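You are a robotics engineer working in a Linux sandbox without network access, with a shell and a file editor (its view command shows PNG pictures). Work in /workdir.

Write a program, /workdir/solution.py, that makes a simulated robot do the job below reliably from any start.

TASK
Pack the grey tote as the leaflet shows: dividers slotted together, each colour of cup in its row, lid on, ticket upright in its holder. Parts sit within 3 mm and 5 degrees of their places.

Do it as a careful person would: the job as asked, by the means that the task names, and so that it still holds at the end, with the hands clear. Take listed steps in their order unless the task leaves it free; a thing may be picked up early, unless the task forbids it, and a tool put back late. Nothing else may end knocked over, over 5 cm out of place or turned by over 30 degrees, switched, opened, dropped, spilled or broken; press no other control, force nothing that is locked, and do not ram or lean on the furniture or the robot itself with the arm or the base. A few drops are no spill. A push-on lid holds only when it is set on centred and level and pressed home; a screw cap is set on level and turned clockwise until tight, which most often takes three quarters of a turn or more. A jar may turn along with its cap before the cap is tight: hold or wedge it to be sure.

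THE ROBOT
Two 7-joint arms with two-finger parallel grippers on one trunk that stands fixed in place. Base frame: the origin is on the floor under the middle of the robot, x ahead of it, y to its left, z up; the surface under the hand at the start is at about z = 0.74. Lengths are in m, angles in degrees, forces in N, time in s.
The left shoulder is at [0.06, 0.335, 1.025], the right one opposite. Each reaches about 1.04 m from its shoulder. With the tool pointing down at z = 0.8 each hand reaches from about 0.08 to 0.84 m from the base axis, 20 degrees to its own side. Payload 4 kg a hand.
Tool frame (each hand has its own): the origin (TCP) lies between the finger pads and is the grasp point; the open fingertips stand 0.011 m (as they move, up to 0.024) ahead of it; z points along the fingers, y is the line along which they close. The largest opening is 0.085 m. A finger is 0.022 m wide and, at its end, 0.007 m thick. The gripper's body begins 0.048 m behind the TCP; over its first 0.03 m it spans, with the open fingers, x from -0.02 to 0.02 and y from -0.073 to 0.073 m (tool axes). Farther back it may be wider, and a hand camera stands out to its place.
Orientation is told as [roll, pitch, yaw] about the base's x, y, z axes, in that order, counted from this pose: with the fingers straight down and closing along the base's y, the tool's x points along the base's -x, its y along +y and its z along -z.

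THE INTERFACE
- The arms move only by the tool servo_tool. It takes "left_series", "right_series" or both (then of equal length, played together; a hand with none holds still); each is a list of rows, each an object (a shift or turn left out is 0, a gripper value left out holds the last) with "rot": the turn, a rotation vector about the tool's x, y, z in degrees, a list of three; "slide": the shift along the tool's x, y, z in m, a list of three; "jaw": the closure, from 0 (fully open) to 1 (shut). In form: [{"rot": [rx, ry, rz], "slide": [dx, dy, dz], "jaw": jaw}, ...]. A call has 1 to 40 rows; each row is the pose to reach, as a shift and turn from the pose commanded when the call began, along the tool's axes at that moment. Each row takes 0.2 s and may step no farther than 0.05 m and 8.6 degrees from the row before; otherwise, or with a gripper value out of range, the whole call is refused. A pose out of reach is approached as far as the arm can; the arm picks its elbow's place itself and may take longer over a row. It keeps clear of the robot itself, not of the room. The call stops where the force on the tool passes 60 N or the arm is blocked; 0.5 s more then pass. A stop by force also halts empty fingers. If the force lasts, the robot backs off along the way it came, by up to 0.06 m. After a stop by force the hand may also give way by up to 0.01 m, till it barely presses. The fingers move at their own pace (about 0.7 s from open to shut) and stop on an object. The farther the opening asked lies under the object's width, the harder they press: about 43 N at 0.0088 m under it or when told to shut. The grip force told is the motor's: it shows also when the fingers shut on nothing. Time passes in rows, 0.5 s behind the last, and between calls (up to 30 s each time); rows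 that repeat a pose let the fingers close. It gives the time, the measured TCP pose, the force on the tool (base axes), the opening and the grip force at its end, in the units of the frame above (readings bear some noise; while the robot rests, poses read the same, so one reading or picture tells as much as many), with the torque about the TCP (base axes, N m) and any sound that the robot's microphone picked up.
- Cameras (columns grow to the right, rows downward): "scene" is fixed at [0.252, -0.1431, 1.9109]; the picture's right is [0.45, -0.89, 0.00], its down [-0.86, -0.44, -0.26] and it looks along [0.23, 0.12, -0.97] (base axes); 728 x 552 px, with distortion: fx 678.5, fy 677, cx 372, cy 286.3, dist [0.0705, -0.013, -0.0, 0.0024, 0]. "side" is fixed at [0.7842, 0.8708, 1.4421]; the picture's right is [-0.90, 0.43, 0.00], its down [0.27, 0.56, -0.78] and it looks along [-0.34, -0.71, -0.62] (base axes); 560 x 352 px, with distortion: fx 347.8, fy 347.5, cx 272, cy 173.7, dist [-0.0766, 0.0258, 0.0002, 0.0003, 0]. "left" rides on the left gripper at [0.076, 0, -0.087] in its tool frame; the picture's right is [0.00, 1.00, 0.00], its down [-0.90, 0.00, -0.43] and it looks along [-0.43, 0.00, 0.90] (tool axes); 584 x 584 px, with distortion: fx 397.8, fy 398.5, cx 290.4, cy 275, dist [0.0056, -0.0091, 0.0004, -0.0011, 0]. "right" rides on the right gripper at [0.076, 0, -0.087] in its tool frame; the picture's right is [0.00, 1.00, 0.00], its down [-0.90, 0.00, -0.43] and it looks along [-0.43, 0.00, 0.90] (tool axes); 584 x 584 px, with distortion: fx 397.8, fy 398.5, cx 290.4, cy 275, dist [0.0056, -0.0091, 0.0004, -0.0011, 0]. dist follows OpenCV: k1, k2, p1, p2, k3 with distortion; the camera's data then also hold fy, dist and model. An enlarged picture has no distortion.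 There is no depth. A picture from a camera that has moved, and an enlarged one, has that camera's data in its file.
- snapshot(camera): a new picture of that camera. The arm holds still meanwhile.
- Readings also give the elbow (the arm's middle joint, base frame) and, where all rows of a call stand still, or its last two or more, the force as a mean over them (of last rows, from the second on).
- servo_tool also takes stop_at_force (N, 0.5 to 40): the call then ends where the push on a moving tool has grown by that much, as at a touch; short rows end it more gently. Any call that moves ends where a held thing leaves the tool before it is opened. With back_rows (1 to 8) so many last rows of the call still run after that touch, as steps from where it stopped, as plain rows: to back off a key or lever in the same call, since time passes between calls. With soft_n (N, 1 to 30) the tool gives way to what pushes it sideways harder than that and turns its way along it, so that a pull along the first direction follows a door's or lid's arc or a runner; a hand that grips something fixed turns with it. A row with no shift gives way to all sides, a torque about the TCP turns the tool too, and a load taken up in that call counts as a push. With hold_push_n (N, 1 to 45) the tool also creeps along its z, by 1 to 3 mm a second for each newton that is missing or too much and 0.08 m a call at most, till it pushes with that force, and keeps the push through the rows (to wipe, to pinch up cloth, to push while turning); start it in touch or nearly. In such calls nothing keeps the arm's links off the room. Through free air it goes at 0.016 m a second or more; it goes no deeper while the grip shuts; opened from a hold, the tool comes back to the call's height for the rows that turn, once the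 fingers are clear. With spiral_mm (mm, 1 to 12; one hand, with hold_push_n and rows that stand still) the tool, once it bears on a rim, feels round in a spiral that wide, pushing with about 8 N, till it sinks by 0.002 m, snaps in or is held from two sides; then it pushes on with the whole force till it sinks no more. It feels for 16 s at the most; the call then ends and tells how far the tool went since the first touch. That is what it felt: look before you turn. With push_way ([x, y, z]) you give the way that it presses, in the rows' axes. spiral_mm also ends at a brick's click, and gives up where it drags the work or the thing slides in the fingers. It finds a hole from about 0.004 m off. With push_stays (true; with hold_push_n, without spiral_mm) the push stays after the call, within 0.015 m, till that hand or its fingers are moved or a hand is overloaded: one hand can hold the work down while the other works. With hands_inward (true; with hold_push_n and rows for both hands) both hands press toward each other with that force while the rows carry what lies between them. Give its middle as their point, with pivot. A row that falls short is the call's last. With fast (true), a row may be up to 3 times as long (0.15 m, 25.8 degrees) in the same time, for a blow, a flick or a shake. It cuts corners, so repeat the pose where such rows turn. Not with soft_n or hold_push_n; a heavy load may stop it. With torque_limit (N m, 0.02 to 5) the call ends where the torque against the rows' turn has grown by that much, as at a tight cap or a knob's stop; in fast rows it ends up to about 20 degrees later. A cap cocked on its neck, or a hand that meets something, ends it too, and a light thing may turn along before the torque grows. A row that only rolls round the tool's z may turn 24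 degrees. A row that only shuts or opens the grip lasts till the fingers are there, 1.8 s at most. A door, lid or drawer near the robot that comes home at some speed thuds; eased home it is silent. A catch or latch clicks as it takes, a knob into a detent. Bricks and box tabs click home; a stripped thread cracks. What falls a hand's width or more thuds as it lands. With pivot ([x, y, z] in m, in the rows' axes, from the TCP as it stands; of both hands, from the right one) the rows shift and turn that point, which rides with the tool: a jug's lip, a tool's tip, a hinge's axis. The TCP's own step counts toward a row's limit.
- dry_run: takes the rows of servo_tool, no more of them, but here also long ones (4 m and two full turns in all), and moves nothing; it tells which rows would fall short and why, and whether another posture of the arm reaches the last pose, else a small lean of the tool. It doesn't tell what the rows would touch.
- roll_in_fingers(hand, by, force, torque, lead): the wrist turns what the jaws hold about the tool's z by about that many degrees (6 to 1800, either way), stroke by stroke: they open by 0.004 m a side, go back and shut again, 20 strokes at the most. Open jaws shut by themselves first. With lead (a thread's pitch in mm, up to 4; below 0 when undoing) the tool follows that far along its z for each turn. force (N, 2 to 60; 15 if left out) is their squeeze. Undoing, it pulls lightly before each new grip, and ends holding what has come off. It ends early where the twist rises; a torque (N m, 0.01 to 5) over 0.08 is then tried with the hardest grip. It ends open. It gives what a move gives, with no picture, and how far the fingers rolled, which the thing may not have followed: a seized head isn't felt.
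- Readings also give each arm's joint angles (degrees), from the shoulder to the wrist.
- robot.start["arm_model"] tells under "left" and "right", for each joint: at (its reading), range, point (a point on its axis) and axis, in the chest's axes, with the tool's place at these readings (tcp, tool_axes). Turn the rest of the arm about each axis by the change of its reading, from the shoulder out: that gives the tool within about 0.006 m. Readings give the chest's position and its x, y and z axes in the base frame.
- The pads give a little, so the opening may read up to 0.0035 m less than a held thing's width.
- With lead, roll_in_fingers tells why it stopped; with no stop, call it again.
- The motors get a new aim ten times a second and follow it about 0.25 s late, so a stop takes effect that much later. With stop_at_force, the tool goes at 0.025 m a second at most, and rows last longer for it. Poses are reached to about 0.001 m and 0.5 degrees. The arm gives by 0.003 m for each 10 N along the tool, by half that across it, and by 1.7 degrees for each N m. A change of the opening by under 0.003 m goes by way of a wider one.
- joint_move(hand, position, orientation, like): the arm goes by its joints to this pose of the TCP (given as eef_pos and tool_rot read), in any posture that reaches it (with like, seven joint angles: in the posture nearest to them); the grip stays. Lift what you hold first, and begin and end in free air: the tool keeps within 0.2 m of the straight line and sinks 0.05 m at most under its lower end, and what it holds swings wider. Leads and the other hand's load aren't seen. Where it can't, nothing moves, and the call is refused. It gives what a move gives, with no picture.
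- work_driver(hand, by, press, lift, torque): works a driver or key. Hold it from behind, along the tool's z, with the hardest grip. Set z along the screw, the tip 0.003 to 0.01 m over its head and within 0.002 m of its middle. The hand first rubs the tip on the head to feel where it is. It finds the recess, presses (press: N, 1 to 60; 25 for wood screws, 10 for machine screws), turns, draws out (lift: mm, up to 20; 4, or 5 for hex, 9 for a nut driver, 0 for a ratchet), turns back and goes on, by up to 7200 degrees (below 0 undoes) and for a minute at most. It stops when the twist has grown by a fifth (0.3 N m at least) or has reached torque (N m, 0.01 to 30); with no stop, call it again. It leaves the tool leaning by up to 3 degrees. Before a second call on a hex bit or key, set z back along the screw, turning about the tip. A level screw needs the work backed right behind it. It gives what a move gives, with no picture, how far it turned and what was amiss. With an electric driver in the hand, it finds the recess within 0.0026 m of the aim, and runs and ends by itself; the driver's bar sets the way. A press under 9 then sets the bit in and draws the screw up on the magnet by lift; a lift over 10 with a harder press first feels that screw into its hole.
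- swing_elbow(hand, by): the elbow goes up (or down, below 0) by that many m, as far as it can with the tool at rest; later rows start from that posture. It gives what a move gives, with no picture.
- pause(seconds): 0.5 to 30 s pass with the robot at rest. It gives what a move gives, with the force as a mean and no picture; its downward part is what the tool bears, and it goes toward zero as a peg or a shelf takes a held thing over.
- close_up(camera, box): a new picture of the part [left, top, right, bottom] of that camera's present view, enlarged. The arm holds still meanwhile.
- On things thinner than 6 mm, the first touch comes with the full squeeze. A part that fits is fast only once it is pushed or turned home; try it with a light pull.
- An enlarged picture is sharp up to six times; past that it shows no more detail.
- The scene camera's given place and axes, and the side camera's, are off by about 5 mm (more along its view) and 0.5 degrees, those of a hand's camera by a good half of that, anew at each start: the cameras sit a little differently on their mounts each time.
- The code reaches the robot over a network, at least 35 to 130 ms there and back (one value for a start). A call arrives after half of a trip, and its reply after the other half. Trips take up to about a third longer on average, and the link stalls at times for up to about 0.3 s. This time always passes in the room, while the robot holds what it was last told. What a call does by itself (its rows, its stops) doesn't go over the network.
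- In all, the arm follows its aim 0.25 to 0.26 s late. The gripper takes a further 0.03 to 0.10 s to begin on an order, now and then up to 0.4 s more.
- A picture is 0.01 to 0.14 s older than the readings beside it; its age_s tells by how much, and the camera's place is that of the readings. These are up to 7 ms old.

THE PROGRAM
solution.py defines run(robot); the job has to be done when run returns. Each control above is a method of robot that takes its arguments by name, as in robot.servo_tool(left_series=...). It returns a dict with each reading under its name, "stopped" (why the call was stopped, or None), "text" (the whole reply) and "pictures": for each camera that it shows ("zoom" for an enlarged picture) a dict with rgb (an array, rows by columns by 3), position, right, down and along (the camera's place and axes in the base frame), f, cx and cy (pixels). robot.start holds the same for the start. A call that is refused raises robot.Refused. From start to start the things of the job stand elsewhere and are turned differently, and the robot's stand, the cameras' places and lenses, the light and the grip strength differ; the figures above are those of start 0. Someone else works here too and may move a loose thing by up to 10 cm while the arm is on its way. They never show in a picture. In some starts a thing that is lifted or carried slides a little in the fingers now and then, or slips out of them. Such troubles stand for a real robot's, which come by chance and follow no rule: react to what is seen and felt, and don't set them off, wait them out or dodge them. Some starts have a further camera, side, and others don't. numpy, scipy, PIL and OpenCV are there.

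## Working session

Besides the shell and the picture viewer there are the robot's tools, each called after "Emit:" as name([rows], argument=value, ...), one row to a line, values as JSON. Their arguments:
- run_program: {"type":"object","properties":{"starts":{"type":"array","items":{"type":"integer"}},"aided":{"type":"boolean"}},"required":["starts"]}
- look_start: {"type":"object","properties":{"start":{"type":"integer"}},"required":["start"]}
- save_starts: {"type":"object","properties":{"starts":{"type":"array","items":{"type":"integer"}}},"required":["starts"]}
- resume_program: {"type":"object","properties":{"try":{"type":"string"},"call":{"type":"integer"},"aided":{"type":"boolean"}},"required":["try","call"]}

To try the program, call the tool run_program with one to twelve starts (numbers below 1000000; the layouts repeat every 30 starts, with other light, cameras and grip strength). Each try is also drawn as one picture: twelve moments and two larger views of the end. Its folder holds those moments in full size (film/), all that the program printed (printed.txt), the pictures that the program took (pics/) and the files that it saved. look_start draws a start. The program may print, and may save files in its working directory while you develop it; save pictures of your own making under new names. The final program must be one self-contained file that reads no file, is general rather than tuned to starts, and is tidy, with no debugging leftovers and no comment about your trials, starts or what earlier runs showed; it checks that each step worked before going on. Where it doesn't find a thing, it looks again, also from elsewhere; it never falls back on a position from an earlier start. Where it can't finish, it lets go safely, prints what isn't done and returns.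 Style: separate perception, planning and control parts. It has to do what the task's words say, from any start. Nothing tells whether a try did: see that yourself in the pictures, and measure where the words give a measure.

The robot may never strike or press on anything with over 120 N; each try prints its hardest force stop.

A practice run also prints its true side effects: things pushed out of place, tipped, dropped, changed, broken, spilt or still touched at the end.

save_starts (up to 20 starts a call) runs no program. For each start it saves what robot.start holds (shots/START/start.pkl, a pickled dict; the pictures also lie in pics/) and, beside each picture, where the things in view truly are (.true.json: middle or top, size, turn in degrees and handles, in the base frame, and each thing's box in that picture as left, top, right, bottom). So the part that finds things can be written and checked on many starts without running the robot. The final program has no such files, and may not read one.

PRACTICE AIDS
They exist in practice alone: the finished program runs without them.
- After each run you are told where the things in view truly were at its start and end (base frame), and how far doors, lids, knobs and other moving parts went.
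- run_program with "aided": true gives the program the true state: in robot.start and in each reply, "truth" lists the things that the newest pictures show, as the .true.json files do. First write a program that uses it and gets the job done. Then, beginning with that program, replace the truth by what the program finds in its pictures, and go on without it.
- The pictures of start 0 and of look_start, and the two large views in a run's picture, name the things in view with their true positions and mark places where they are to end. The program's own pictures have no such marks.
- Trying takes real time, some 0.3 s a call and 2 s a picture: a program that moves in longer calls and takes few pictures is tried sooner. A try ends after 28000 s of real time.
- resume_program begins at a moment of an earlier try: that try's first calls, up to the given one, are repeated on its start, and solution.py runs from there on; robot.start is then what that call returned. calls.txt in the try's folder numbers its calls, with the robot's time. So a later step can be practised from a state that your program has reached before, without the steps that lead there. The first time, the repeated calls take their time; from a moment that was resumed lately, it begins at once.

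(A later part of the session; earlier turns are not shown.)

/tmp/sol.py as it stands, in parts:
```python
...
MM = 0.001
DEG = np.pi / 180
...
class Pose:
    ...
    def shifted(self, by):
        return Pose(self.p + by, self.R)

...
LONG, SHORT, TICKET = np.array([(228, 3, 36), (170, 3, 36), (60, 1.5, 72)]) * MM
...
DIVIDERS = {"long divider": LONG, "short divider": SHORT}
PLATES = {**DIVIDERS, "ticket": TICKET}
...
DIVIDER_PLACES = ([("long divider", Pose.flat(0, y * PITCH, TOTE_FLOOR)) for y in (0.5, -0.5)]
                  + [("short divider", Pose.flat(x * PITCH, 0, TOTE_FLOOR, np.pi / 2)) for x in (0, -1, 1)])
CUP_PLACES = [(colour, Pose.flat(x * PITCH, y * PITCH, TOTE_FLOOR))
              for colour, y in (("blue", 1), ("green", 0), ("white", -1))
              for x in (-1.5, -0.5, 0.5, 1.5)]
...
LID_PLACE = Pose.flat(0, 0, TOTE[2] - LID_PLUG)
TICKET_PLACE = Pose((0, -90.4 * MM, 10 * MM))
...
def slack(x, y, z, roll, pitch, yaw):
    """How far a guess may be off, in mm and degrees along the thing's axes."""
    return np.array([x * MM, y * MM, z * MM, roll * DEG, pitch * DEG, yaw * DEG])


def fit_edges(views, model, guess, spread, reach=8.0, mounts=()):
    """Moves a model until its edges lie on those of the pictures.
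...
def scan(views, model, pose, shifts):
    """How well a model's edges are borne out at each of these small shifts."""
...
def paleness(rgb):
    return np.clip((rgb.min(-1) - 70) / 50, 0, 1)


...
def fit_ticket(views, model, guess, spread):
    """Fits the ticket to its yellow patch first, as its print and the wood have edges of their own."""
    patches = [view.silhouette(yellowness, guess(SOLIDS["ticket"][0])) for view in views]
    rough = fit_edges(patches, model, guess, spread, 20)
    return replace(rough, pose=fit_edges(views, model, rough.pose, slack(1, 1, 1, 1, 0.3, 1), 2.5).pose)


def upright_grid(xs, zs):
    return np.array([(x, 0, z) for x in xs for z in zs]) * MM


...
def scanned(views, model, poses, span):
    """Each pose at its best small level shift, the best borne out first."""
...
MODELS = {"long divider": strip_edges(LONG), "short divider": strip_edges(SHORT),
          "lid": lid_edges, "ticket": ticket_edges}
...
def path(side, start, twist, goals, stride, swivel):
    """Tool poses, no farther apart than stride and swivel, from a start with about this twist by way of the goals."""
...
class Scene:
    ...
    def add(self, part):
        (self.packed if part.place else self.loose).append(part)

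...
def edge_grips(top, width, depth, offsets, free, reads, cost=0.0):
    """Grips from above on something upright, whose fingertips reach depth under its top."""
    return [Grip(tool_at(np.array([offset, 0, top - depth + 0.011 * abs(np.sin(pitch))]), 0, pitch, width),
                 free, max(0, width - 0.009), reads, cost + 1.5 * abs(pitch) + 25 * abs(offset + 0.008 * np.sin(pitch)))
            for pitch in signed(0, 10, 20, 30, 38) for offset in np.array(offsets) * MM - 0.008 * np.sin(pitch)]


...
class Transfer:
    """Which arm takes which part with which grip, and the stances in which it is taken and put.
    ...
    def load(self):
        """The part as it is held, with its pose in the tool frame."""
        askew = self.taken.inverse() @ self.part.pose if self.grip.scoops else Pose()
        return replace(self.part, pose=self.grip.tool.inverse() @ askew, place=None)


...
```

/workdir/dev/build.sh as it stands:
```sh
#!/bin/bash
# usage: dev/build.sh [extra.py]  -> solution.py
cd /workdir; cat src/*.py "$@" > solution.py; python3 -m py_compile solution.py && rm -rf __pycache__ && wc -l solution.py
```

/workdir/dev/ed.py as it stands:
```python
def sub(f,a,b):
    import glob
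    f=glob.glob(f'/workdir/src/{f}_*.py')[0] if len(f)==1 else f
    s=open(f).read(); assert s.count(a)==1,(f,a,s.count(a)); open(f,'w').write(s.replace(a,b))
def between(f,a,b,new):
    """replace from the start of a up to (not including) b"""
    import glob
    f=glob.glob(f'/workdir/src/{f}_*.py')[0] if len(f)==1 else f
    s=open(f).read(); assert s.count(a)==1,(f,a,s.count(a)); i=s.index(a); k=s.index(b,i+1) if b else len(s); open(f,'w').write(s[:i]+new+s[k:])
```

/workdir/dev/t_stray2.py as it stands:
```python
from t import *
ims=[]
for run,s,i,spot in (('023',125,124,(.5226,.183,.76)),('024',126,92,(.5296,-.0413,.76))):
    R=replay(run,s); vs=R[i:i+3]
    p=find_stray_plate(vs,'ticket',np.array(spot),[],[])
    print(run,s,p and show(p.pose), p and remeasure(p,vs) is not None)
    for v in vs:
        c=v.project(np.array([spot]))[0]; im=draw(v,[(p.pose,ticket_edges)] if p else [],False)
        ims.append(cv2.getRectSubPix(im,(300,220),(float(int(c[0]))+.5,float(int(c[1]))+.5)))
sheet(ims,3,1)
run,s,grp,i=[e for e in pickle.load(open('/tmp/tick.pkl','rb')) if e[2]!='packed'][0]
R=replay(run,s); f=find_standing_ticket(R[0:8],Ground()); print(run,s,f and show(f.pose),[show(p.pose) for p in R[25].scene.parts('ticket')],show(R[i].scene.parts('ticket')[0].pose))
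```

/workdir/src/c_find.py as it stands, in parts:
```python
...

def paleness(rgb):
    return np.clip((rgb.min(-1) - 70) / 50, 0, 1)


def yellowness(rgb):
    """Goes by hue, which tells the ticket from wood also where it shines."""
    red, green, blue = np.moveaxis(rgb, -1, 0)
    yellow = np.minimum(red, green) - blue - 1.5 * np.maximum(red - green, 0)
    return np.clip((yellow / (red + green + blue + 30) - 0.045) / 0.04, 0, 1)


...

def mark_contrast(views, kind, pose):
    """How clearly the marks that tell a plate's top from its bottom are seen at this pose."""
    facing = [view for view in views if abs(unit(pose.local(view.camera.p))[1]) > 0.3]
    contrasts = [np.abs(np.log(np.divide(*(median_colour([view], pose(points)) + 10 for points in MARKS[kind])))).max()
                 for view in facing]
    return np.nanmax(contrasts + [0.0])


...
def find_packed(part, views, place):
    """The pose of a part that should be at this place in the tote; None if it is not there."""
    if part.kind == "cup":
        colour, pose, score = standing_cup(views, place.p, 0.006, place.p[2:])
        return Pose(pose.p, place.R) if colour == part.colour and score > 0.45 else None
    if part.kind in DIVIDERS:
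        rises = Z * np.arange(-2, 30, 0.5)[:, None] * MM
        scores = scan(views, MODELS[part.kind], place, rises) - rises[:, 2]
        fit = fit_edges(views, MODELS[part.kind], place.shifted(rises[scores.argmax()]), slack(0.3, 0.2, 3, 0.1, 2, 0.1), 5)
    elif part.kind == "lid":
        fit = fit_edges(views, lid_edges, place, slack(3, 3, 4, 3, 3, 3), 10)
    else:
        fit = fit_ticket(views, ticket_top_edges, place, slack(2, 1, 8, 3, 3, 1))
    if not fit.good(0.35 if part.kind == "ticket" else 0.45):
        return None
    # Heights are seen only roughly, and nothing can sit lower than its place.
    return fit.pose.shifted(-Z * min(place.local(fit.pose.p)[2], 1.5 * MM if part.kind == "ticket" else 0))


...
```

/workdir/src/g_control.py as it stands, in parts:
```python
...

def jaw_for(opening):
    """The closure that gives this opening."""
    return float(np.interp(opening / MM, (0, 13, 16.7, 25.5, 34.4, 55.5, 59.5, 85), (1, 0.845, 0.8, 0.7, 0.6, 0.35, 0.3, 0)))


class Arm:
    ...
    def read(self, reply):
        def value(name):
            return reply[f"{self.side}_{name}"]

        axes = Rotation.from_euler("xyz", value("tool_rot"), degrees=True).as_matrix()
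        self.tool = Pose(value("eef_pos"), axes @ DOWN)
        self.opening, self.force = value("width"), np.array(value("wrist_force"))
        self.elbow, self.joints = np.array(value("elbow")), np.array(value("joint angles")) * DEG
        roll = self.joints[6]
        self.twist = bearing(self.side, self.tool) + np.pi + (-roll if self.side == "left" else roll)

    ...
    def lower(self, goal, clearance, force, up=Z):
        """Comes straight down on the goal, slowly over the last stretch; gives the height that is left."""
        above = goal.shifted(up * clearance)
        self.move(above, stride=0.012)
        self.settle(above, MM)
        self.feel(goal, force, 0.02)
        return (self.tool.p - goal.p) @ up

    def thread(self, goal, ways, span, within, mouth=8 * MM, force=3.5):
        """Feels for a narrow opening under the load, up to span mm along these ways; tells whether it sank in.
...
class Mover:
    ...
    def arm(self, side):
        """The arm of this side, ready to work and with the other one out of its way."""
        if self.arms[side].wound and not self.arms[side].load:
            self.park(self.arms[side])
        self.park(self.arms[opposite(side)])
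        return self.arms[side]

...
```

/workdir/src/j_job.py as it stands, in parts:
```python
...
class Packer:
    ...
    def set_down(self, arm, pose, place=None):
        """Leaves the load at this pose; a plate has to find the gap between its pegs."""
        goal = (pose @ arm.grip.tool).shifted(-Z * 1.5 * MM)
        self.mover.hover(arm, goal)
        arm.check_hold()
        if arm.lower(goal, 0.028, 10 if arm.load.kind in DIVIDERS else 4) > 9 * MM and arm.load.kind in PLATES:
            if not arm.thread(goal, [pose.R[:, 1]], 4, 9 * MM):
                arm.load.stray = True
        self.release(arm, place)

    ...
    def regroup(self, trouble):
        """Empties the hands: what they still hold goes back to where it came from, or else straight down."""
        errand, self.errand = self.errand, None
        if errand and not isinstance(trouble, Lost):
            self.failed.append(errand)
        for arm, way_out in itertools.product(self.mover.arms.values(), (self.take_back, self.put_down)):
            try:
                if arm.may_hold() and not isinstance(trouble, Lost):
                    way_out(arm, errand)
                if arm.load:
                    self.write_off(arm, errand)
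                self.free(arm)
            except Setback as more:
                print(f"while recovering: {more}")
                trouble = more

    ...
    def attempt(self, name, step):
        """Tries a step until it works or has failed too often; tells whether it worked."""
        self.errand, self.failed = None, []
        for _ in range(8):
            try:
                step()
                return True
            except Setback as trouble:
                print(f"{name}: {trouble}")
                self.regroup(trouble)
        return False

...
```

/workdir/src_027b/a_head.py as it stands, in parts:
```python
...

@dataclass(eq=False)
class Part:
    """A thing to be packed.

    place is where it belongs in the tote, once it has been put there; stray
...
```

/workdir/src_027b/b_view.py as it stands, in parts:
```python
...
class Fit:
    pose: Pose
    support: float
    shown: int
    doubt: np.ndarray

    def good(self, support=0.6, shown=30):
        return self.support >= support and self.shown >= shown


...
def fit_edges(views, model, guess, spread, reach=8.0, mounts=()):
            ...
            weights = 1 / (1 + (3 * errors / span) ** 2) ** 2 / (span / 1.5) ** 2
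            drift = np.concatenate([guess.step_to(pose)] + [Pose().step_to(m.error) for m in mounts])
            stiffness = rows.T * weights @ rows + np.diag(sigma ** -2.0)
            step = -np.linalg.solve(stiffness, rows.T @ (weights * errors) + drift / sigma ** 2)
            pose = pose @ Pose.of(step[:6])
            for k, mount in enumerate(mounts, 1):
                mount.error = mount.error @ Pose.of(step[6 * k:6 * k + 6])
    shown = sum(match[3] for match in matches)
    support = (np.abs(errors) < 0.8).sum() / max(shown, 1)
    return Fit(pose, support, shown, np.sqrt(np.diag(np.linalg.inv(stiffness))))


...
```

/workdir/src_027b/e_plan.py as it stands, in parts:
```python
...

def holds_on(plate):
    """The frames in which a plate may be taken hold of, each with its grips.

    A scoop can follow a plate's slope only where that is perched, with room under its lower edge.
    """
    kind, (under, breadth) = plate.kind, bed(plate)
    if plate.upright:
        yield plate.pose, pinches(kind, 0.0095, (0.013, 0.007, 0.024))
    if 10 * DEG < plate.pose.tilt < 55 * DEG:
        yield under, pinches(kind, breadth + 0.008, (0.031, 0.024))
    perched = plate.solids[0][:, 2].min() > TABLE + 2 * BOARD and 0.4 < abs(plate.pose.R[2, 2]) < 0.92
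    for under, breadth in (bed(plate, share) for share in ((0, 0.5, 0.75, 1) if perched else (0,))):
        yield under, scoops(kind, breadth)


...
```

Emit:
run_program(starts=[197,207,208])

```text
start 197: the program ran to its end; ended at 518 s after 346 calls; force stops 0; side effects: none; picture: runs/030_start197/film.png
truly, at the start (base frame, m): grey tote middle [0.573, 0.054, 0.769], turned 62.0 degrees; long divider middle [0.492, 0.406, 0.766], turned -89.0 degrees; long divider middle [0.518, 0.407, 0.766], turned -89.0 degrees; short divider middle [0.412, 0.443, 0.766], turned -89.0 degrees; short divider middle [0.438, 0.443, 0.766], turned -89.0 degrees; short divider middle [0.465, 0.406, 0.766], turned -89.0 degrees; white tasting cup middle [0.409, -0.308, 0.771], turned 159.0 degrees; white tasting cup middle [0.587, -0.447, 0.763], turned -24.0 degrees; white tasting cup middle [0.613, -0.238, 0.771], turned 165.0 degrees; white tasting cup middle [0.663, -0.496, 0.763], turned -7.0 degrees; green tasting cup middle [0.356, -0.23, 0.761], turned 88.0 degrees; green tasting cup middle [0.514, -0.323, 0.771], turned -99.0 degrees; green tasting cup middle [0.845, -0.278, 0.763], turned 101.0 degrees; green tasting cup middle [0.598, -0.334, 0.771], turned -24.0 degrees; blue tasting cup middle [0.437, -0.384, 0.771], turned -90.0 degrees; blue tasting cup middle [0.43, -0.474, 0.763], turned 115.0 degrees
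truly, at the end (base frame, m): grey tote middle [0.574, 0.044, 0.769], turned 62.0 degrees; long divider middle [0.545, 0.059, 0.762], turned 62.0 degrees; long divider middle [0.597, 0.032, 0.762], turned 62.0 degrees; short divider middle [0.571, 0.045, 0.762], turned 152.0 degrees; short divider middle [0.544, -0.006, 0.762], turned 152.0 degrees; short divider middle [0.598, 0.096, 0.762], turned 152.0 degrees; white tasting cup middle [0.409, -0.308, 0.771], turned 159.0 degrees; white tasting cup middle [0.587, -0.447, 0.763], turned -24.0 degrees; white tasting cup middle [0.613, -0.238, 0.771], turned 165.0 degrees; white tasting cup middle [0.663, -0.496, 0.763], turned -7.0 degrees; green tasting cup middle [0.356, -0.23, 0.761], turned 88.0 degrees; green tasting cup middle [0.514, -0.323, 0.771], turned -99.0 degrees; green tasting cup middle [0.845, -0.278, 0.763], turned 101.0 degrees; green tasting cup middle [0.598, -0.334, 0.771], turned -24.0 degrees; blue tasting cup middle [0.437, -0.384, 0.771], turned -90.0 degrees; blue tasting cup middle [0.43, -0.474, 0.763], turned 115.0 degrees
The tote is packed.

start 207: the program ran to its end; ended at 417 s after 263 calls; force stops 0; side effects: none; picture: runs/030_start207/film.png
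truly, at the start (base frame, m): grey tote middle [0.542, 0.038, 0.769], turned -91.0 degrees; long divider middle [0.482, 0.354, 0.766], turned -91.0 degrees; long divider middle [0.508, 0.353, 0.766], turned -91.0 degrees; short divider middle [0.403, 0.393, 0.766], turned -91.0 degrees; short divider middle [0.429, 0.392, 0.766], turned -91.0 degrees; short divider middle [0.455, 0.354, 0.766], turned -91.0 degrees; white tasting cup middle [0.614, -0.459, 0.763], turned -20.0 degrees; white tasting cup middle [0.439, -0.424, 0.771], turned -92.0 degrees; white tasting cup middle [0.388, -0.038, 0.763], turned -44.0 degrees; white tasting cup middle [0.739, -0.444, 0.763], turned -69.0 degrees; green tasting cup middle [0.488, -0.241, 0.771], turned -93.0 degrees; green tasting cup middle [0.605, -0.24, 0.771], turned -96.0 degrees; green tasting cup middle [0.702, -0.199, 0.771], turned -3.0 degrees; green tasting cup middle [0.461, -0.133, 0.763], turned -130.0 degrees; blue tasting cup middle [0.37, -0.467, 0.763], turned -87.0 degrees; blue tasting cup middle [0.847, -0.253, 0.763], turned -56.0 degrees
truly, at the end (base frame, m): grey tote middle [0.552, 0.041, 0.769], turned -92.0 degrees; long divider middle [0.585, 0.04, 0.762], turned 88.0 degrees; long divider middle [0.527, 0.041, 0.762], turned 88.0 degrees; short divider middle [0.556, 0.041, 0.762], turned 178.0 degrees; short divider middle [0.558, 0.098, 0.762], turned 178.0 degrees; short divider middle [0.554, -0.018, 0.762], turned 178.0 degrees; white tasting cup middle [0.614, -0.459, 0.763], turned -20.0 degrees; white tasting cup middle [0.439, -0.424, 0.771], turned -92.0 degrees; white tasting cup middle [0.388, -0.038, 0.763], turned -44.0 degrees; white tasting cup middle [0.739,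 -0.444, 0.763], turned -69.0 degrees; green tasting cup middle [0.488, -0.241, 0.771], turned -93.0 degrees; green tasting cup middle [0.605, -0.24, 0.771], turned -96.0 degrees; green tasting cup middle [0.702, -0.199, 0.771], turned -3.0 degrees; green tasting cup middle [0.461, -0.133, 0.763], turned -130.0 degrees; blue tasting cup middle [0.37, -0.467, 0.763], turned -87.0 degrees; blue tasting cup middle [0.847, -0.253, 0.763], turned -56.0 degrees
The tote is packed.

start 208: the program ran to its end; ended at 535 s after 320 calls; force stops 0; side effects: none; picture: runs/030_start208/film.png
truly, at the start (base frame, m): grey tote middle [0.594, 0.033, 0.769], turned -89.0 degrees; long divider middle [0.466, 0.357, 0.766], turned -91.0 degrees; long divider middle [0.492, 0.357, 0.766], turned -91.0 degrees; short divider middle [0.387, 0.397, 0.766], turned -91.0 degrees; short divider middle [0.414, 0.396, 0.766], turned -91.0 degrees; short divider middle [0.439, 0.358, 0.766], turned -91.0 degrees; white tasting cup middle [0.662, -0.145, 0.763], turned -166.0 degrees; white tasting cup middle [0.649, -0.49, 0.763], turned -8.0 degrees; white tasting cup middle [0.493, -0.137, 0.763], turned -153.0 degrees; white tasting cup middle [0.579, -0.399, 0.771], turned -150.0 degrees; green tasting cup middle [0.77, -0.278, 0.763], turned 87.0 degrees; green tasting cup middle [0.558, -0.317, 0.771], turned -7.0 degrees; green tasting cup middle [0.53, -0.481, 0.763], turned 174.0 degrees; green tasting cup middle [0.446, -0.318, 0.771], turned -124.0 degrees; blue tasting cup middle [0.436, -0.42, 0.771], turned -22.0 degrees; blue tasting cup middle [0.422, 0.017, 0.763], turned -20.0 degrees
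truly, at the end (base frame, m): grey tote middle [0.6, 0.032, 0.769], turned -91.0 degrees; long divider middle [0.633, 0.031, 0.762], turned 89.0 degrees; long divider middle [0.575, 0.032, 0.762], turned 89.0 degrees; short divider middle [0.604, 0.031, 0.762], turned 179.0 degrees; short divider middle [0.605, 0.09, 0.762], turned 179.0 degrees; short divider middle [0.603, -0.026, 0.762], turned 179.0 degrees; white tasting cup middle [0.662, -0.145, 0.763], turned -166.0 degrees; white tasting cup middle [0.649, -0.49, 0.763], turned -8.0 degrees; white tasting cup middle [0.493, -0.137, 0.763], turned -153.0 degrees; white tasting cup middle [0.579, -0.399, 0.771], turned -150.0 degrees; green tasting cup middle [0.77, -0.278, 0.763], turned 87.0 degrees; green tasting cup middle [0.558, -0.317, 0.771], turned -7.0 degrees; green tasting cup middle [0.53, -0.481, 0.763], turned 174.0 degrees; green tasting cup middle [0.446, -0.318, 0.771], turned -124.0 degrees; blue tasting cup middle [0.436, -0.42, 0.771], turned -22.0 degrees; blue tasting cup middle [0.422, 0.017, 0.763], turned -20.0 degrees
a short divider: the short divider is no longer where it was
The tote is packed.
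```

```bash
cd /workdir; for s in 197 207 208; do echo "== $s"; grep -E "INJECT|THREAD|REGROUP|TAMP|PACKED|'stop_at_force': 2.5.*STOP" runs/030_start$s/log.txt | awk '/stop_at_force/{n++; next} {if(n) printf "   (%d light stops)\n", n; n=0; print}' | sed 's/  */ /g; s/ divider//' | cut -c1-70 | paste -sd' ' | sed 's/\[[0-9]*\] INJECT/\nINJECT/g'; done
```

```text
== 197

INJECT [1.9 1.1 0. ] [79] THREAD True left 1.9 [86] PACKED long [ 0.1 -0. 0.1 -0. -0.2 -0. ] 
INJECT [-2.4 1.2 0. ]  (9 light stops) [164] THREAD True left 1.8 [171] PACKED long [-0.1 0. 0. -0. -0.2 0. ] 
INJECT [-1.8 1.8 0. ]  (5 light stops) [221] THREAD True left 1.3 [228] PACKED short [ 0. -0. 0. 0. 0.1 0. ] 
INJECT [-1.4 -1.9 0. ]  (5 light stops) [276] THREAD True left 1.8 [283] PACKED short [-0. -0. 0. 0. -0. -0.] 
INJECT [-0.3 -3. 0. ]  (11 light stops) [337] THREAD True left 1.7 [344] PACKED short [ 0. 0. 0. -0. 0. -0.]
== 207

INJECT [1.2 2.5 0. ]  (4 light stops) [110] THREAD True left 1.5 [116] PACKED long [ 0. -0. 0. 0. -0.3 0. ] 
INJECT [-2.7 -1.7 0. ] [148] THREAD True left 1.8 [154] PACKED long [ 0. -0. 0. 0. -0.2 -0. ] 
INJECT [-2.3 2.2 0. ]  (1 light stops) [186] THREAD True left 2.6 [193] PACKED short [ 0. -0. 0. -0. 0.1 0. ] 
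INJECT [-2.3 0.1 0. ] [209] THREAD True left 1.6 [216] PACKED short [ 0.1 -0. 0. -0. 0.3 0. ] 
INJECT [-2.2 1.1 0. ]  (2 light stops) [254] THREAD True left 2.2 [261] PACKED short [ 0. 0. 0. -0. 0.2 0. ]
== 208

INJECT [-1.9 -1.3 0. ] [72] THREAD True left 2.2 [78] PACKED long [ 0. -0. 0. 0. -0.2 -0. ] 
INJECT [ 1.9 -1.2 0. ]  (1 light stops) [113] THREAD True left 2.3 [119] PACKED long [ 0.1 -0. 0. 0. -0.1 -0. ] 
INJECT [2.2 2.2 0. ]  (4 light stops) [157] THREAD True left 1.6 [164] PACKED short [ 0. 0. 0. -0. 0.1 -0. ] 
INJECT [2.4 1.6 0. ]  (10 light stops) [220] THREAD True left 16.6 [227] PACKED short [ 0. 0. 23.7 -0. 0.6 0. ] [240] TAMP [600.8 86.9 767.7] yaw -0.6 tilt 0.6 [244] PACKED short [ 0. 0. 24.8 -0. 0.8 0. ] [247] REGROUP the short is no longer where it was [250] PACKED short [ 0. 0. 25.1 -0. 0.8 0. ] [262] TAMP [601. 86.1 769.1] yaw -0.6 tilt 0.8 [265] PACKED short [ 0. 0. 25.6 -0. 1. 0. ] 
INJECT [-0.6 2.4 0. ] [284] THREAD True left 10.4 [291] PACKED short [-0. -0. 0. 0. 0.1 -0. ] 
INJECT [-0.6 -3.1 0. ] [312] THREAD True left 2.8 [318] PACKED short [ 0. 0. 0. -0. 0.2 0. ]
```

```bash
cd /workdir && cat > dev/lint.py <<'E'
import ast,glob,re,collections
src=''.join(open(f).read() for f in sorted(glob.glob('/workdir/src/*.py')))
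t=ast.parse(src); words=collections.Counter(re.findall(r'[A-Za-z_]\w*',src))
names=set()
for n in ast.walk(t):
    if isinstance(n,(ast.FunctionDef,ast.ClassDef)): names.add(n.name)
    if isinstance(n,(ast.Import,ast.ImportFrom)): names|={a.asname or a.name for a in n.names}
for n in t.body:
    if isinstance(n,ast.Assign): names|={m.id for x in n.targets for m in ast.walk(x) if isinstance(m,ast.Name)}
print('unused:',[n for n in names if words[n]<2])
for f in ast.walk(t):
    if isinstance(f,ast.FunctionDef):
        st={m.id for m in ast.walk(f) if isinstance(m,ast.Name) and isinstance(m.ctx,ast.Store)}|{a.arg for a in f.args.args}
        ld={m.id for m in ast.walk(f) if isinstance(m,ast.Name) and isinstance(m.ctx,ast.Load)}
        u=st-ld-{'self','_'}
        if u: print(f.name,u)
attrs=collections.Counter(m.attr for m in ast.walk(t) if isinstance(m,ast.Attribute) and isinstance(m.ctx,ast.Load))
print('attrs never read:',{m.attr for m in ast.walk(t) if isinstance(m,ast.Attribute) and isinstance(m.ctx,ast.Store) and not attrs[m.attr]}, [m.target.id for m in ast.walk(t) if isinstance(m,ast.AnnAssign) and not attrs[m.target.id]])
for f in sorted(glob.glob('/workdir/src/*.py')):
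    for i,l in enumerate(open(f),1):
        if len(l)>121: print(f[13],i,len(l)-1,l.strip())
E
python3 dev/lint.py
```

```text
unused: ['__call__', 'run', 'paleness', '__matmul__']
cup_rim_edges {'pose', 'view'}
attrs never read: {'force'} ['doubt']
b 87 123 cv2.fillConvexPoly(drawn, cv2.convexHull(np.argwhere(labels == sizes.argmax())[:, ::-1].astype(np.int32)), 100)
c 213 124 MARKS = {"long divider": (upright_grid((-58, 0, 58), range(23, 35, 2)), upright_grid((-46, -12, 12, 46), range(23, 35, 2))),
c 260 121 shifts = np.array([ray * up + hint.R[:, 1] * aside for up in range(-28, 50, 4) for aside in (-5, 0, 5)]) * MM
c 274 127 return fit_edges(views, model, pose.shifted(shifts[scan(views, model, pose, shifts).argmax()]), slack(2, 2, 2, 4, 1, 1), 4)
c 502 122 fit = fit_edges(views, lid_edges, scanned(views[:1], lid_edges, [lid.pose], 0.008)[0], slack(5, 5, 3, 1.5, 1.5, 2), 6)
c 508 123 fit = fit_ticket(views[:2], ticket_top_edges if ticket.place else ticket_edges, ticket.pose, slack(8, 8, 1, 3, 0.3, 6))
c 547 124 fit = fit_edges(views, MODELS[part.kind], place.shifted(rises[scores.argmax()]), slack(0.3, 0.2, 3, 0.1, 2, 0.1), 5)
e 258 123 solids = self.pegs + [points for part in self.loose + self.packed if part is not without for points in part.relief]
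e 410 122 places = DIVIDER_PLACES + [("cup", place) for _, place in CUP_PLACES] + [("lid", LID_PLACE), ("ticket", TICKET_PLACE)]
e 506 121 full, offsets = {"long divider": (LONG[2], (30, 45, 75, 88, 100)), "short divider": (SHORT[2], (15, 45, 58, 70, 80)),
e 510 123 return [replace(grip, hold=0.0, scoops=True) for grip in grips if grip.tool.tilt > 155 * DEG and breadth > 0.85 * full]
e 541 121 """The tool pose in which this arm holds out its load, and the other's transfer from there; None if there is none."""
e 556 129 options.append((offer, Transfer(cost + grip.cost + effort + 0.01 / gap, other, load, grip, offer @ stance, put)))
e 557 122 return min((option for option in options if option[1].cost < np.inf), key=lambda option: option[1].cost, default=None)
g 16 125 return float(np.interp(opening / MM, (0, 13, 16.7, 25.5, 34.4, 55.5, 59.5, 85), (1, 0.845, 0.8, 0.7, 0.6, 0.35, 0.3, 0)))
j 401 121 self.scene.add(replace(arm.load, pose=arm.tool @ arm.load.pose, place=place, stray=arm.load.stray and not place))
```

```bash
cd /workdir && cp -r src src_030 && python3 - <<'E'
import sys; sys.path.insert(0,'dev')
from ed import *
between('c','def paleness(rgb):','def yellowness','')
sub('b','    doubt: np.ndarray\n','')
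sub('b','''    support = (np.abs(errors) < 0.8).sum() / max(shown, 1)
    return Fit(pose, support, shown, np.sqrt(np.diag(np.linalg.inv(stiffness))))''','''    return Fit(pose, (np.abs(errors) < 0.8).sum() / max(shown, 1), shown)''')
sub('b','''@dataclass
class Fit:
''','''@dataclass
class Fit:
    """A fitted pose, the share of its shown edge samples that lie on a picture's edge, and their number."""
''')
sub('g','''        self.opening, self.force = value("width"), np.array(value("wrist_force"))
''','''        self.opening = value("width")
''')
sub('b','''            cv2.fillConvexPoly(drawn, cv2.convexHull(np.argwhere(labels == sizes.argmax())[:, ::-1].astype(np.int32)), 100)
''','''            pixels = np.argwhere(labels == sizes.argmax())[:, ::-1].astype(np.int32)
            cv2.fillConvexPoly(drawn, cv2.convexHull(pixels), 100)
''')
between('c','MARKS = {','def mark_contrast','''MARKS = {"long divider": [upright_grid(xs, range(23, 35, 2)) for xs in ((-58, 0, 58), (-46, -12, 12, 46))],
         "short divider": [upright_grid(xs, range(2, 14, 2)) for xs in ((-29, 29), (-41, -17, 17, 41))],
         "ticket": [upright_grid(range(-20, 21, 2), (25, 28, 31)), upright_grid((-24, -5, 0, 5, 24), (8, 12, 16))]}


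''')
sub('c','''            shifts = np.array([ray * up + hint.R[:, 1] * aside for up in range(-28, 50, 4) for aside in (-5, 0, 5)]) * MM
''','''            shifts = np.array([ray * up + hint.R[:, 1] * off for up in range(-28, 50, 4) for off in (-5, 0, 5)]) * MM
''')
sub('c','''    return fit_edges(views, model, pose.shifted(shifts[scan(views, model, pose, shifts).argmax()]), slack(2, 2, 2, 4, 1, 1), 4)
''','''    pose = pose.shifted(shifts[scan(views, model, pose, shifts).argmax()])
    return fit_edges(views, model, pose, slack(2, 2, 2, 4, 1, 1), 4)
''')
sub('c','''    fit = fit_edges(views, lid_edges, scanned(views[:1], lid_edges, [lid.pose], 0.008)[0], slack(5, 5, 3, 1.5, 1.5, 2), 6)
''','''    guess = scanned(views[:1], lid_edges, [lid.pose], 0.008)[0]
    fit = fit_edges(views, lid_edges, guess, slack(5, 5, 3, 1.5, 1.5, 2), 6)
''')
sub('c','''    fit = fit_ticket(views[:2], ticket_top_edges if ticket.place else ticket_edges, ticket.pose, slack(8, 8, 1, 3, 0.3, 6))
''','''    model = ticket_top_edges if ticket.place else ticket_edges
    fit = fit_ticket(views[:2], model, ticket.pose, slack(8, 8, 1, 3, 0.3, 6))
''')
sub('c','''        rises = Z * np.arange(-2, 30, 0.5)[:, None] * MM
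        scores = scan(views, MODELS[part.kind], place, rises) - rises[:, 2]
        fit = fit_edges(views, MODELS[part.kind], place.shifted(rises[scores.argmax()]), slack(0.3, 0.2, 3, 0.1, 2, 0.1), 5)
''','''        model, rises = MODELS[part.kind], Z * np.arange(-2, 30, 0.5)[:, None] * MM
        scores = scan(views, model, place, rises) - rises[:, 2]
        fit = fit_edges(views, model, place.shifted(rises[scores.argmax()]), slack(0.3, 0.2, 3, 0.1, 2, 0.1), 5)
''')
sub('e','''        solids = self.pegs + [points for part in self.loose + self.packed if part is not without for points in part.relief]
''','''        parts = [part for part in self.loose + self.packed if part is not without]
        solids = self.pegs + [points for part in parts for points in part.relief]
''')
sub('e','''    places = DIVIDER_PLACES + [("cup", place) for _, place in CUP_PLACES] + [("lid", LID_PLACE), ("ticket", TICKET_PLACE)]
    for kind, place in places:
''','''    cup_places = [("cup", place) for _, place in CUP_PLACES]
    for kind, place in DIVIDER_PLACES + cup_places + [("lid", LID_PLACE), ("ticket", TICKET_PLACE)]:
''')
between('e','''    full, offsets = {"long divider"''','def holds_on','''    full, offsets = {"long divider": (LONG[2], (30, 45, 75, 88, 100)),
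                     "short divider": (SHORT[2], (15, 45, 58, 70, 80)), "ticket": (TICKET[0], (8, 20))}[kind]
    if breadth <= 0.85 * full:
        return []
    grips = edge_grips(0, breadth, 0, offsets + tuple(-offset for offset in offsets), breadth + 0.011,
                       (0.7 * full, full + 2 * MM))
    return [replace(grip, hold=0.0, scoops=True) for grip in grips if grip.tool.tilt > 155 * DEG]


''')
sub('e','''"""The tool pose in which this arm holds out its load, and the other's transfer from there; None if there is none."""''','''"""The pose in which this arm holds out its load, and the other's transfer from there; None if there is none."""''')
sub('e','''                options.append((offer, Transfer(cost + grip.cost + effort + 0.01 / gap, other, load, grip, offer @ stance, put)))
    return min((option for option in options if option[1].cost < np.inf), key=lambda option: option[1].cost, default=None)
''','''                total = cost + grip.cost + effort + 0.01 / gap
                if total < np.inf:
                    options.append((offer, Transfer(total, other, load, grip, offer @ stance, put)))
    return min(options, key=lambda option: option[1].cost, default=None)
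''')
sub('g','''    return float(np.interp(opening / MM, (0, 13, 16.7, 25.5, 34.4, 55.5, 59.5, 85), (1, 0.845, 0.8, 0.7, 0.6, 0.35, 0.3, 0)))
''','''    openings, closures = (0, 13, 16.7, 25.5, 34.4, 55.5, 59.5, 85), (1, 0.845, 0.8, 0.7, 0.6, 0.35, 0.3, 0)
    return float(np.interp(opening / MM, openings, closures))
''')
sub('j','''        self.scene.add(replace(arm.load, pose=arm.tool @ arm.load.pose, place=place, stray=arm.load.stray and not place))
        arm.load = self.errand = None
''','''        load, arm.load, self.errand = arm.load, None, None
        self.scene.add(replace(load, pose=arm.tool @ load.pose, place=place, stray=load.stray and not place))
''')
sub('j','''        if arm.lower(goal, 0.028, 10 if arm.load.kind in DIVIDERS else 4) > 9 * MM and arm.load.kind in PLATES:
            if not arm.thread(goal, [pose.R[:, 1]], 4, 9 * MM):
                arm.load.stray = True
''','''        caught = arm.lower(goal, 0.028, 10 if arm.load.kind in DIVIDERS else 4) > 9 * MM
        if caught and arm.load.kind in PLATES and not arm.thread(goal, [pose.R[:, 1]], 4, 9 * MM):
            arm.load.stray = True
''')
sub('g','''def jaw_for(''','''# A picture that shows too little can also make a computation fail.
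TROUBLES = (Setback, ValueError, cv2.error)


def jaw_for(''')
sub('j','''            except Setback as more:''','''            except TROUBLES as more:''')
sub('j','''            except Setback as trouble:
                print(f"{name}''','''            except TROUBLES as trouble:
                print(f"{name}''')
sub('j','''            except Setback as trouble:
                print(f"parking''','''            except TROUBLES as trouble:
                print(f"parking''')
E
python3 dev/lint.py; dev/build.sh dev/x_debug.py; (cd dev; python3 t_stray2.py; timeout 300 python3 t_fetch.py 2>&1 | tail -8 | cut -c1-150)
```

```text
unused: ['run', '__call__', '__matmul__']
cup_rim_edges {'view', 'pose'}
attrs never read: set() []
2609 solution.py
023 125 [523.2 182.2 751.6] yaw -117.93 tilt 86.63 True
024 126 [529.2 -42.  744. ] yaw 165.30 tilt 91.21 True
018 123 [516.3 207.6 749.2] yaw 86.33 tilt 0.11 [] [520.  207.3 747.7] yaw 86.32 tilt 0.62
    top f0.012 direct=True short divider stray=False left cost 2.2 grip [ 0.   0.  36.5]  0s
    top f0.012 direct=True short divider stray=False left cost 2.6 grip [-2.86  0.   38.04]  0s
    top f0.012 direct=True short divider stray=True left cost 1.5 grip [-2.86  0.   38.04]  0s
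023 125 [522.  183.7 751.8] yaw -118.12 tilt 87.75
    rake ticket stray=True left cost 0.6 grip [ 0.    0.   24.39] [-19.05  -6.11   0.  ] 2s
022 141 [457.9 212.1 783.4] yaw -101.35 tilt 178.20
    top f0.012 direct=True long divider stray=False left cost 0.8 grip [ 0.   0.  36.5]  0s
    rake long divider stray=True left cost 2.3 grip [-4.24  0.   24.02] [ 11.08 -16.65   0.  ] 1s
```

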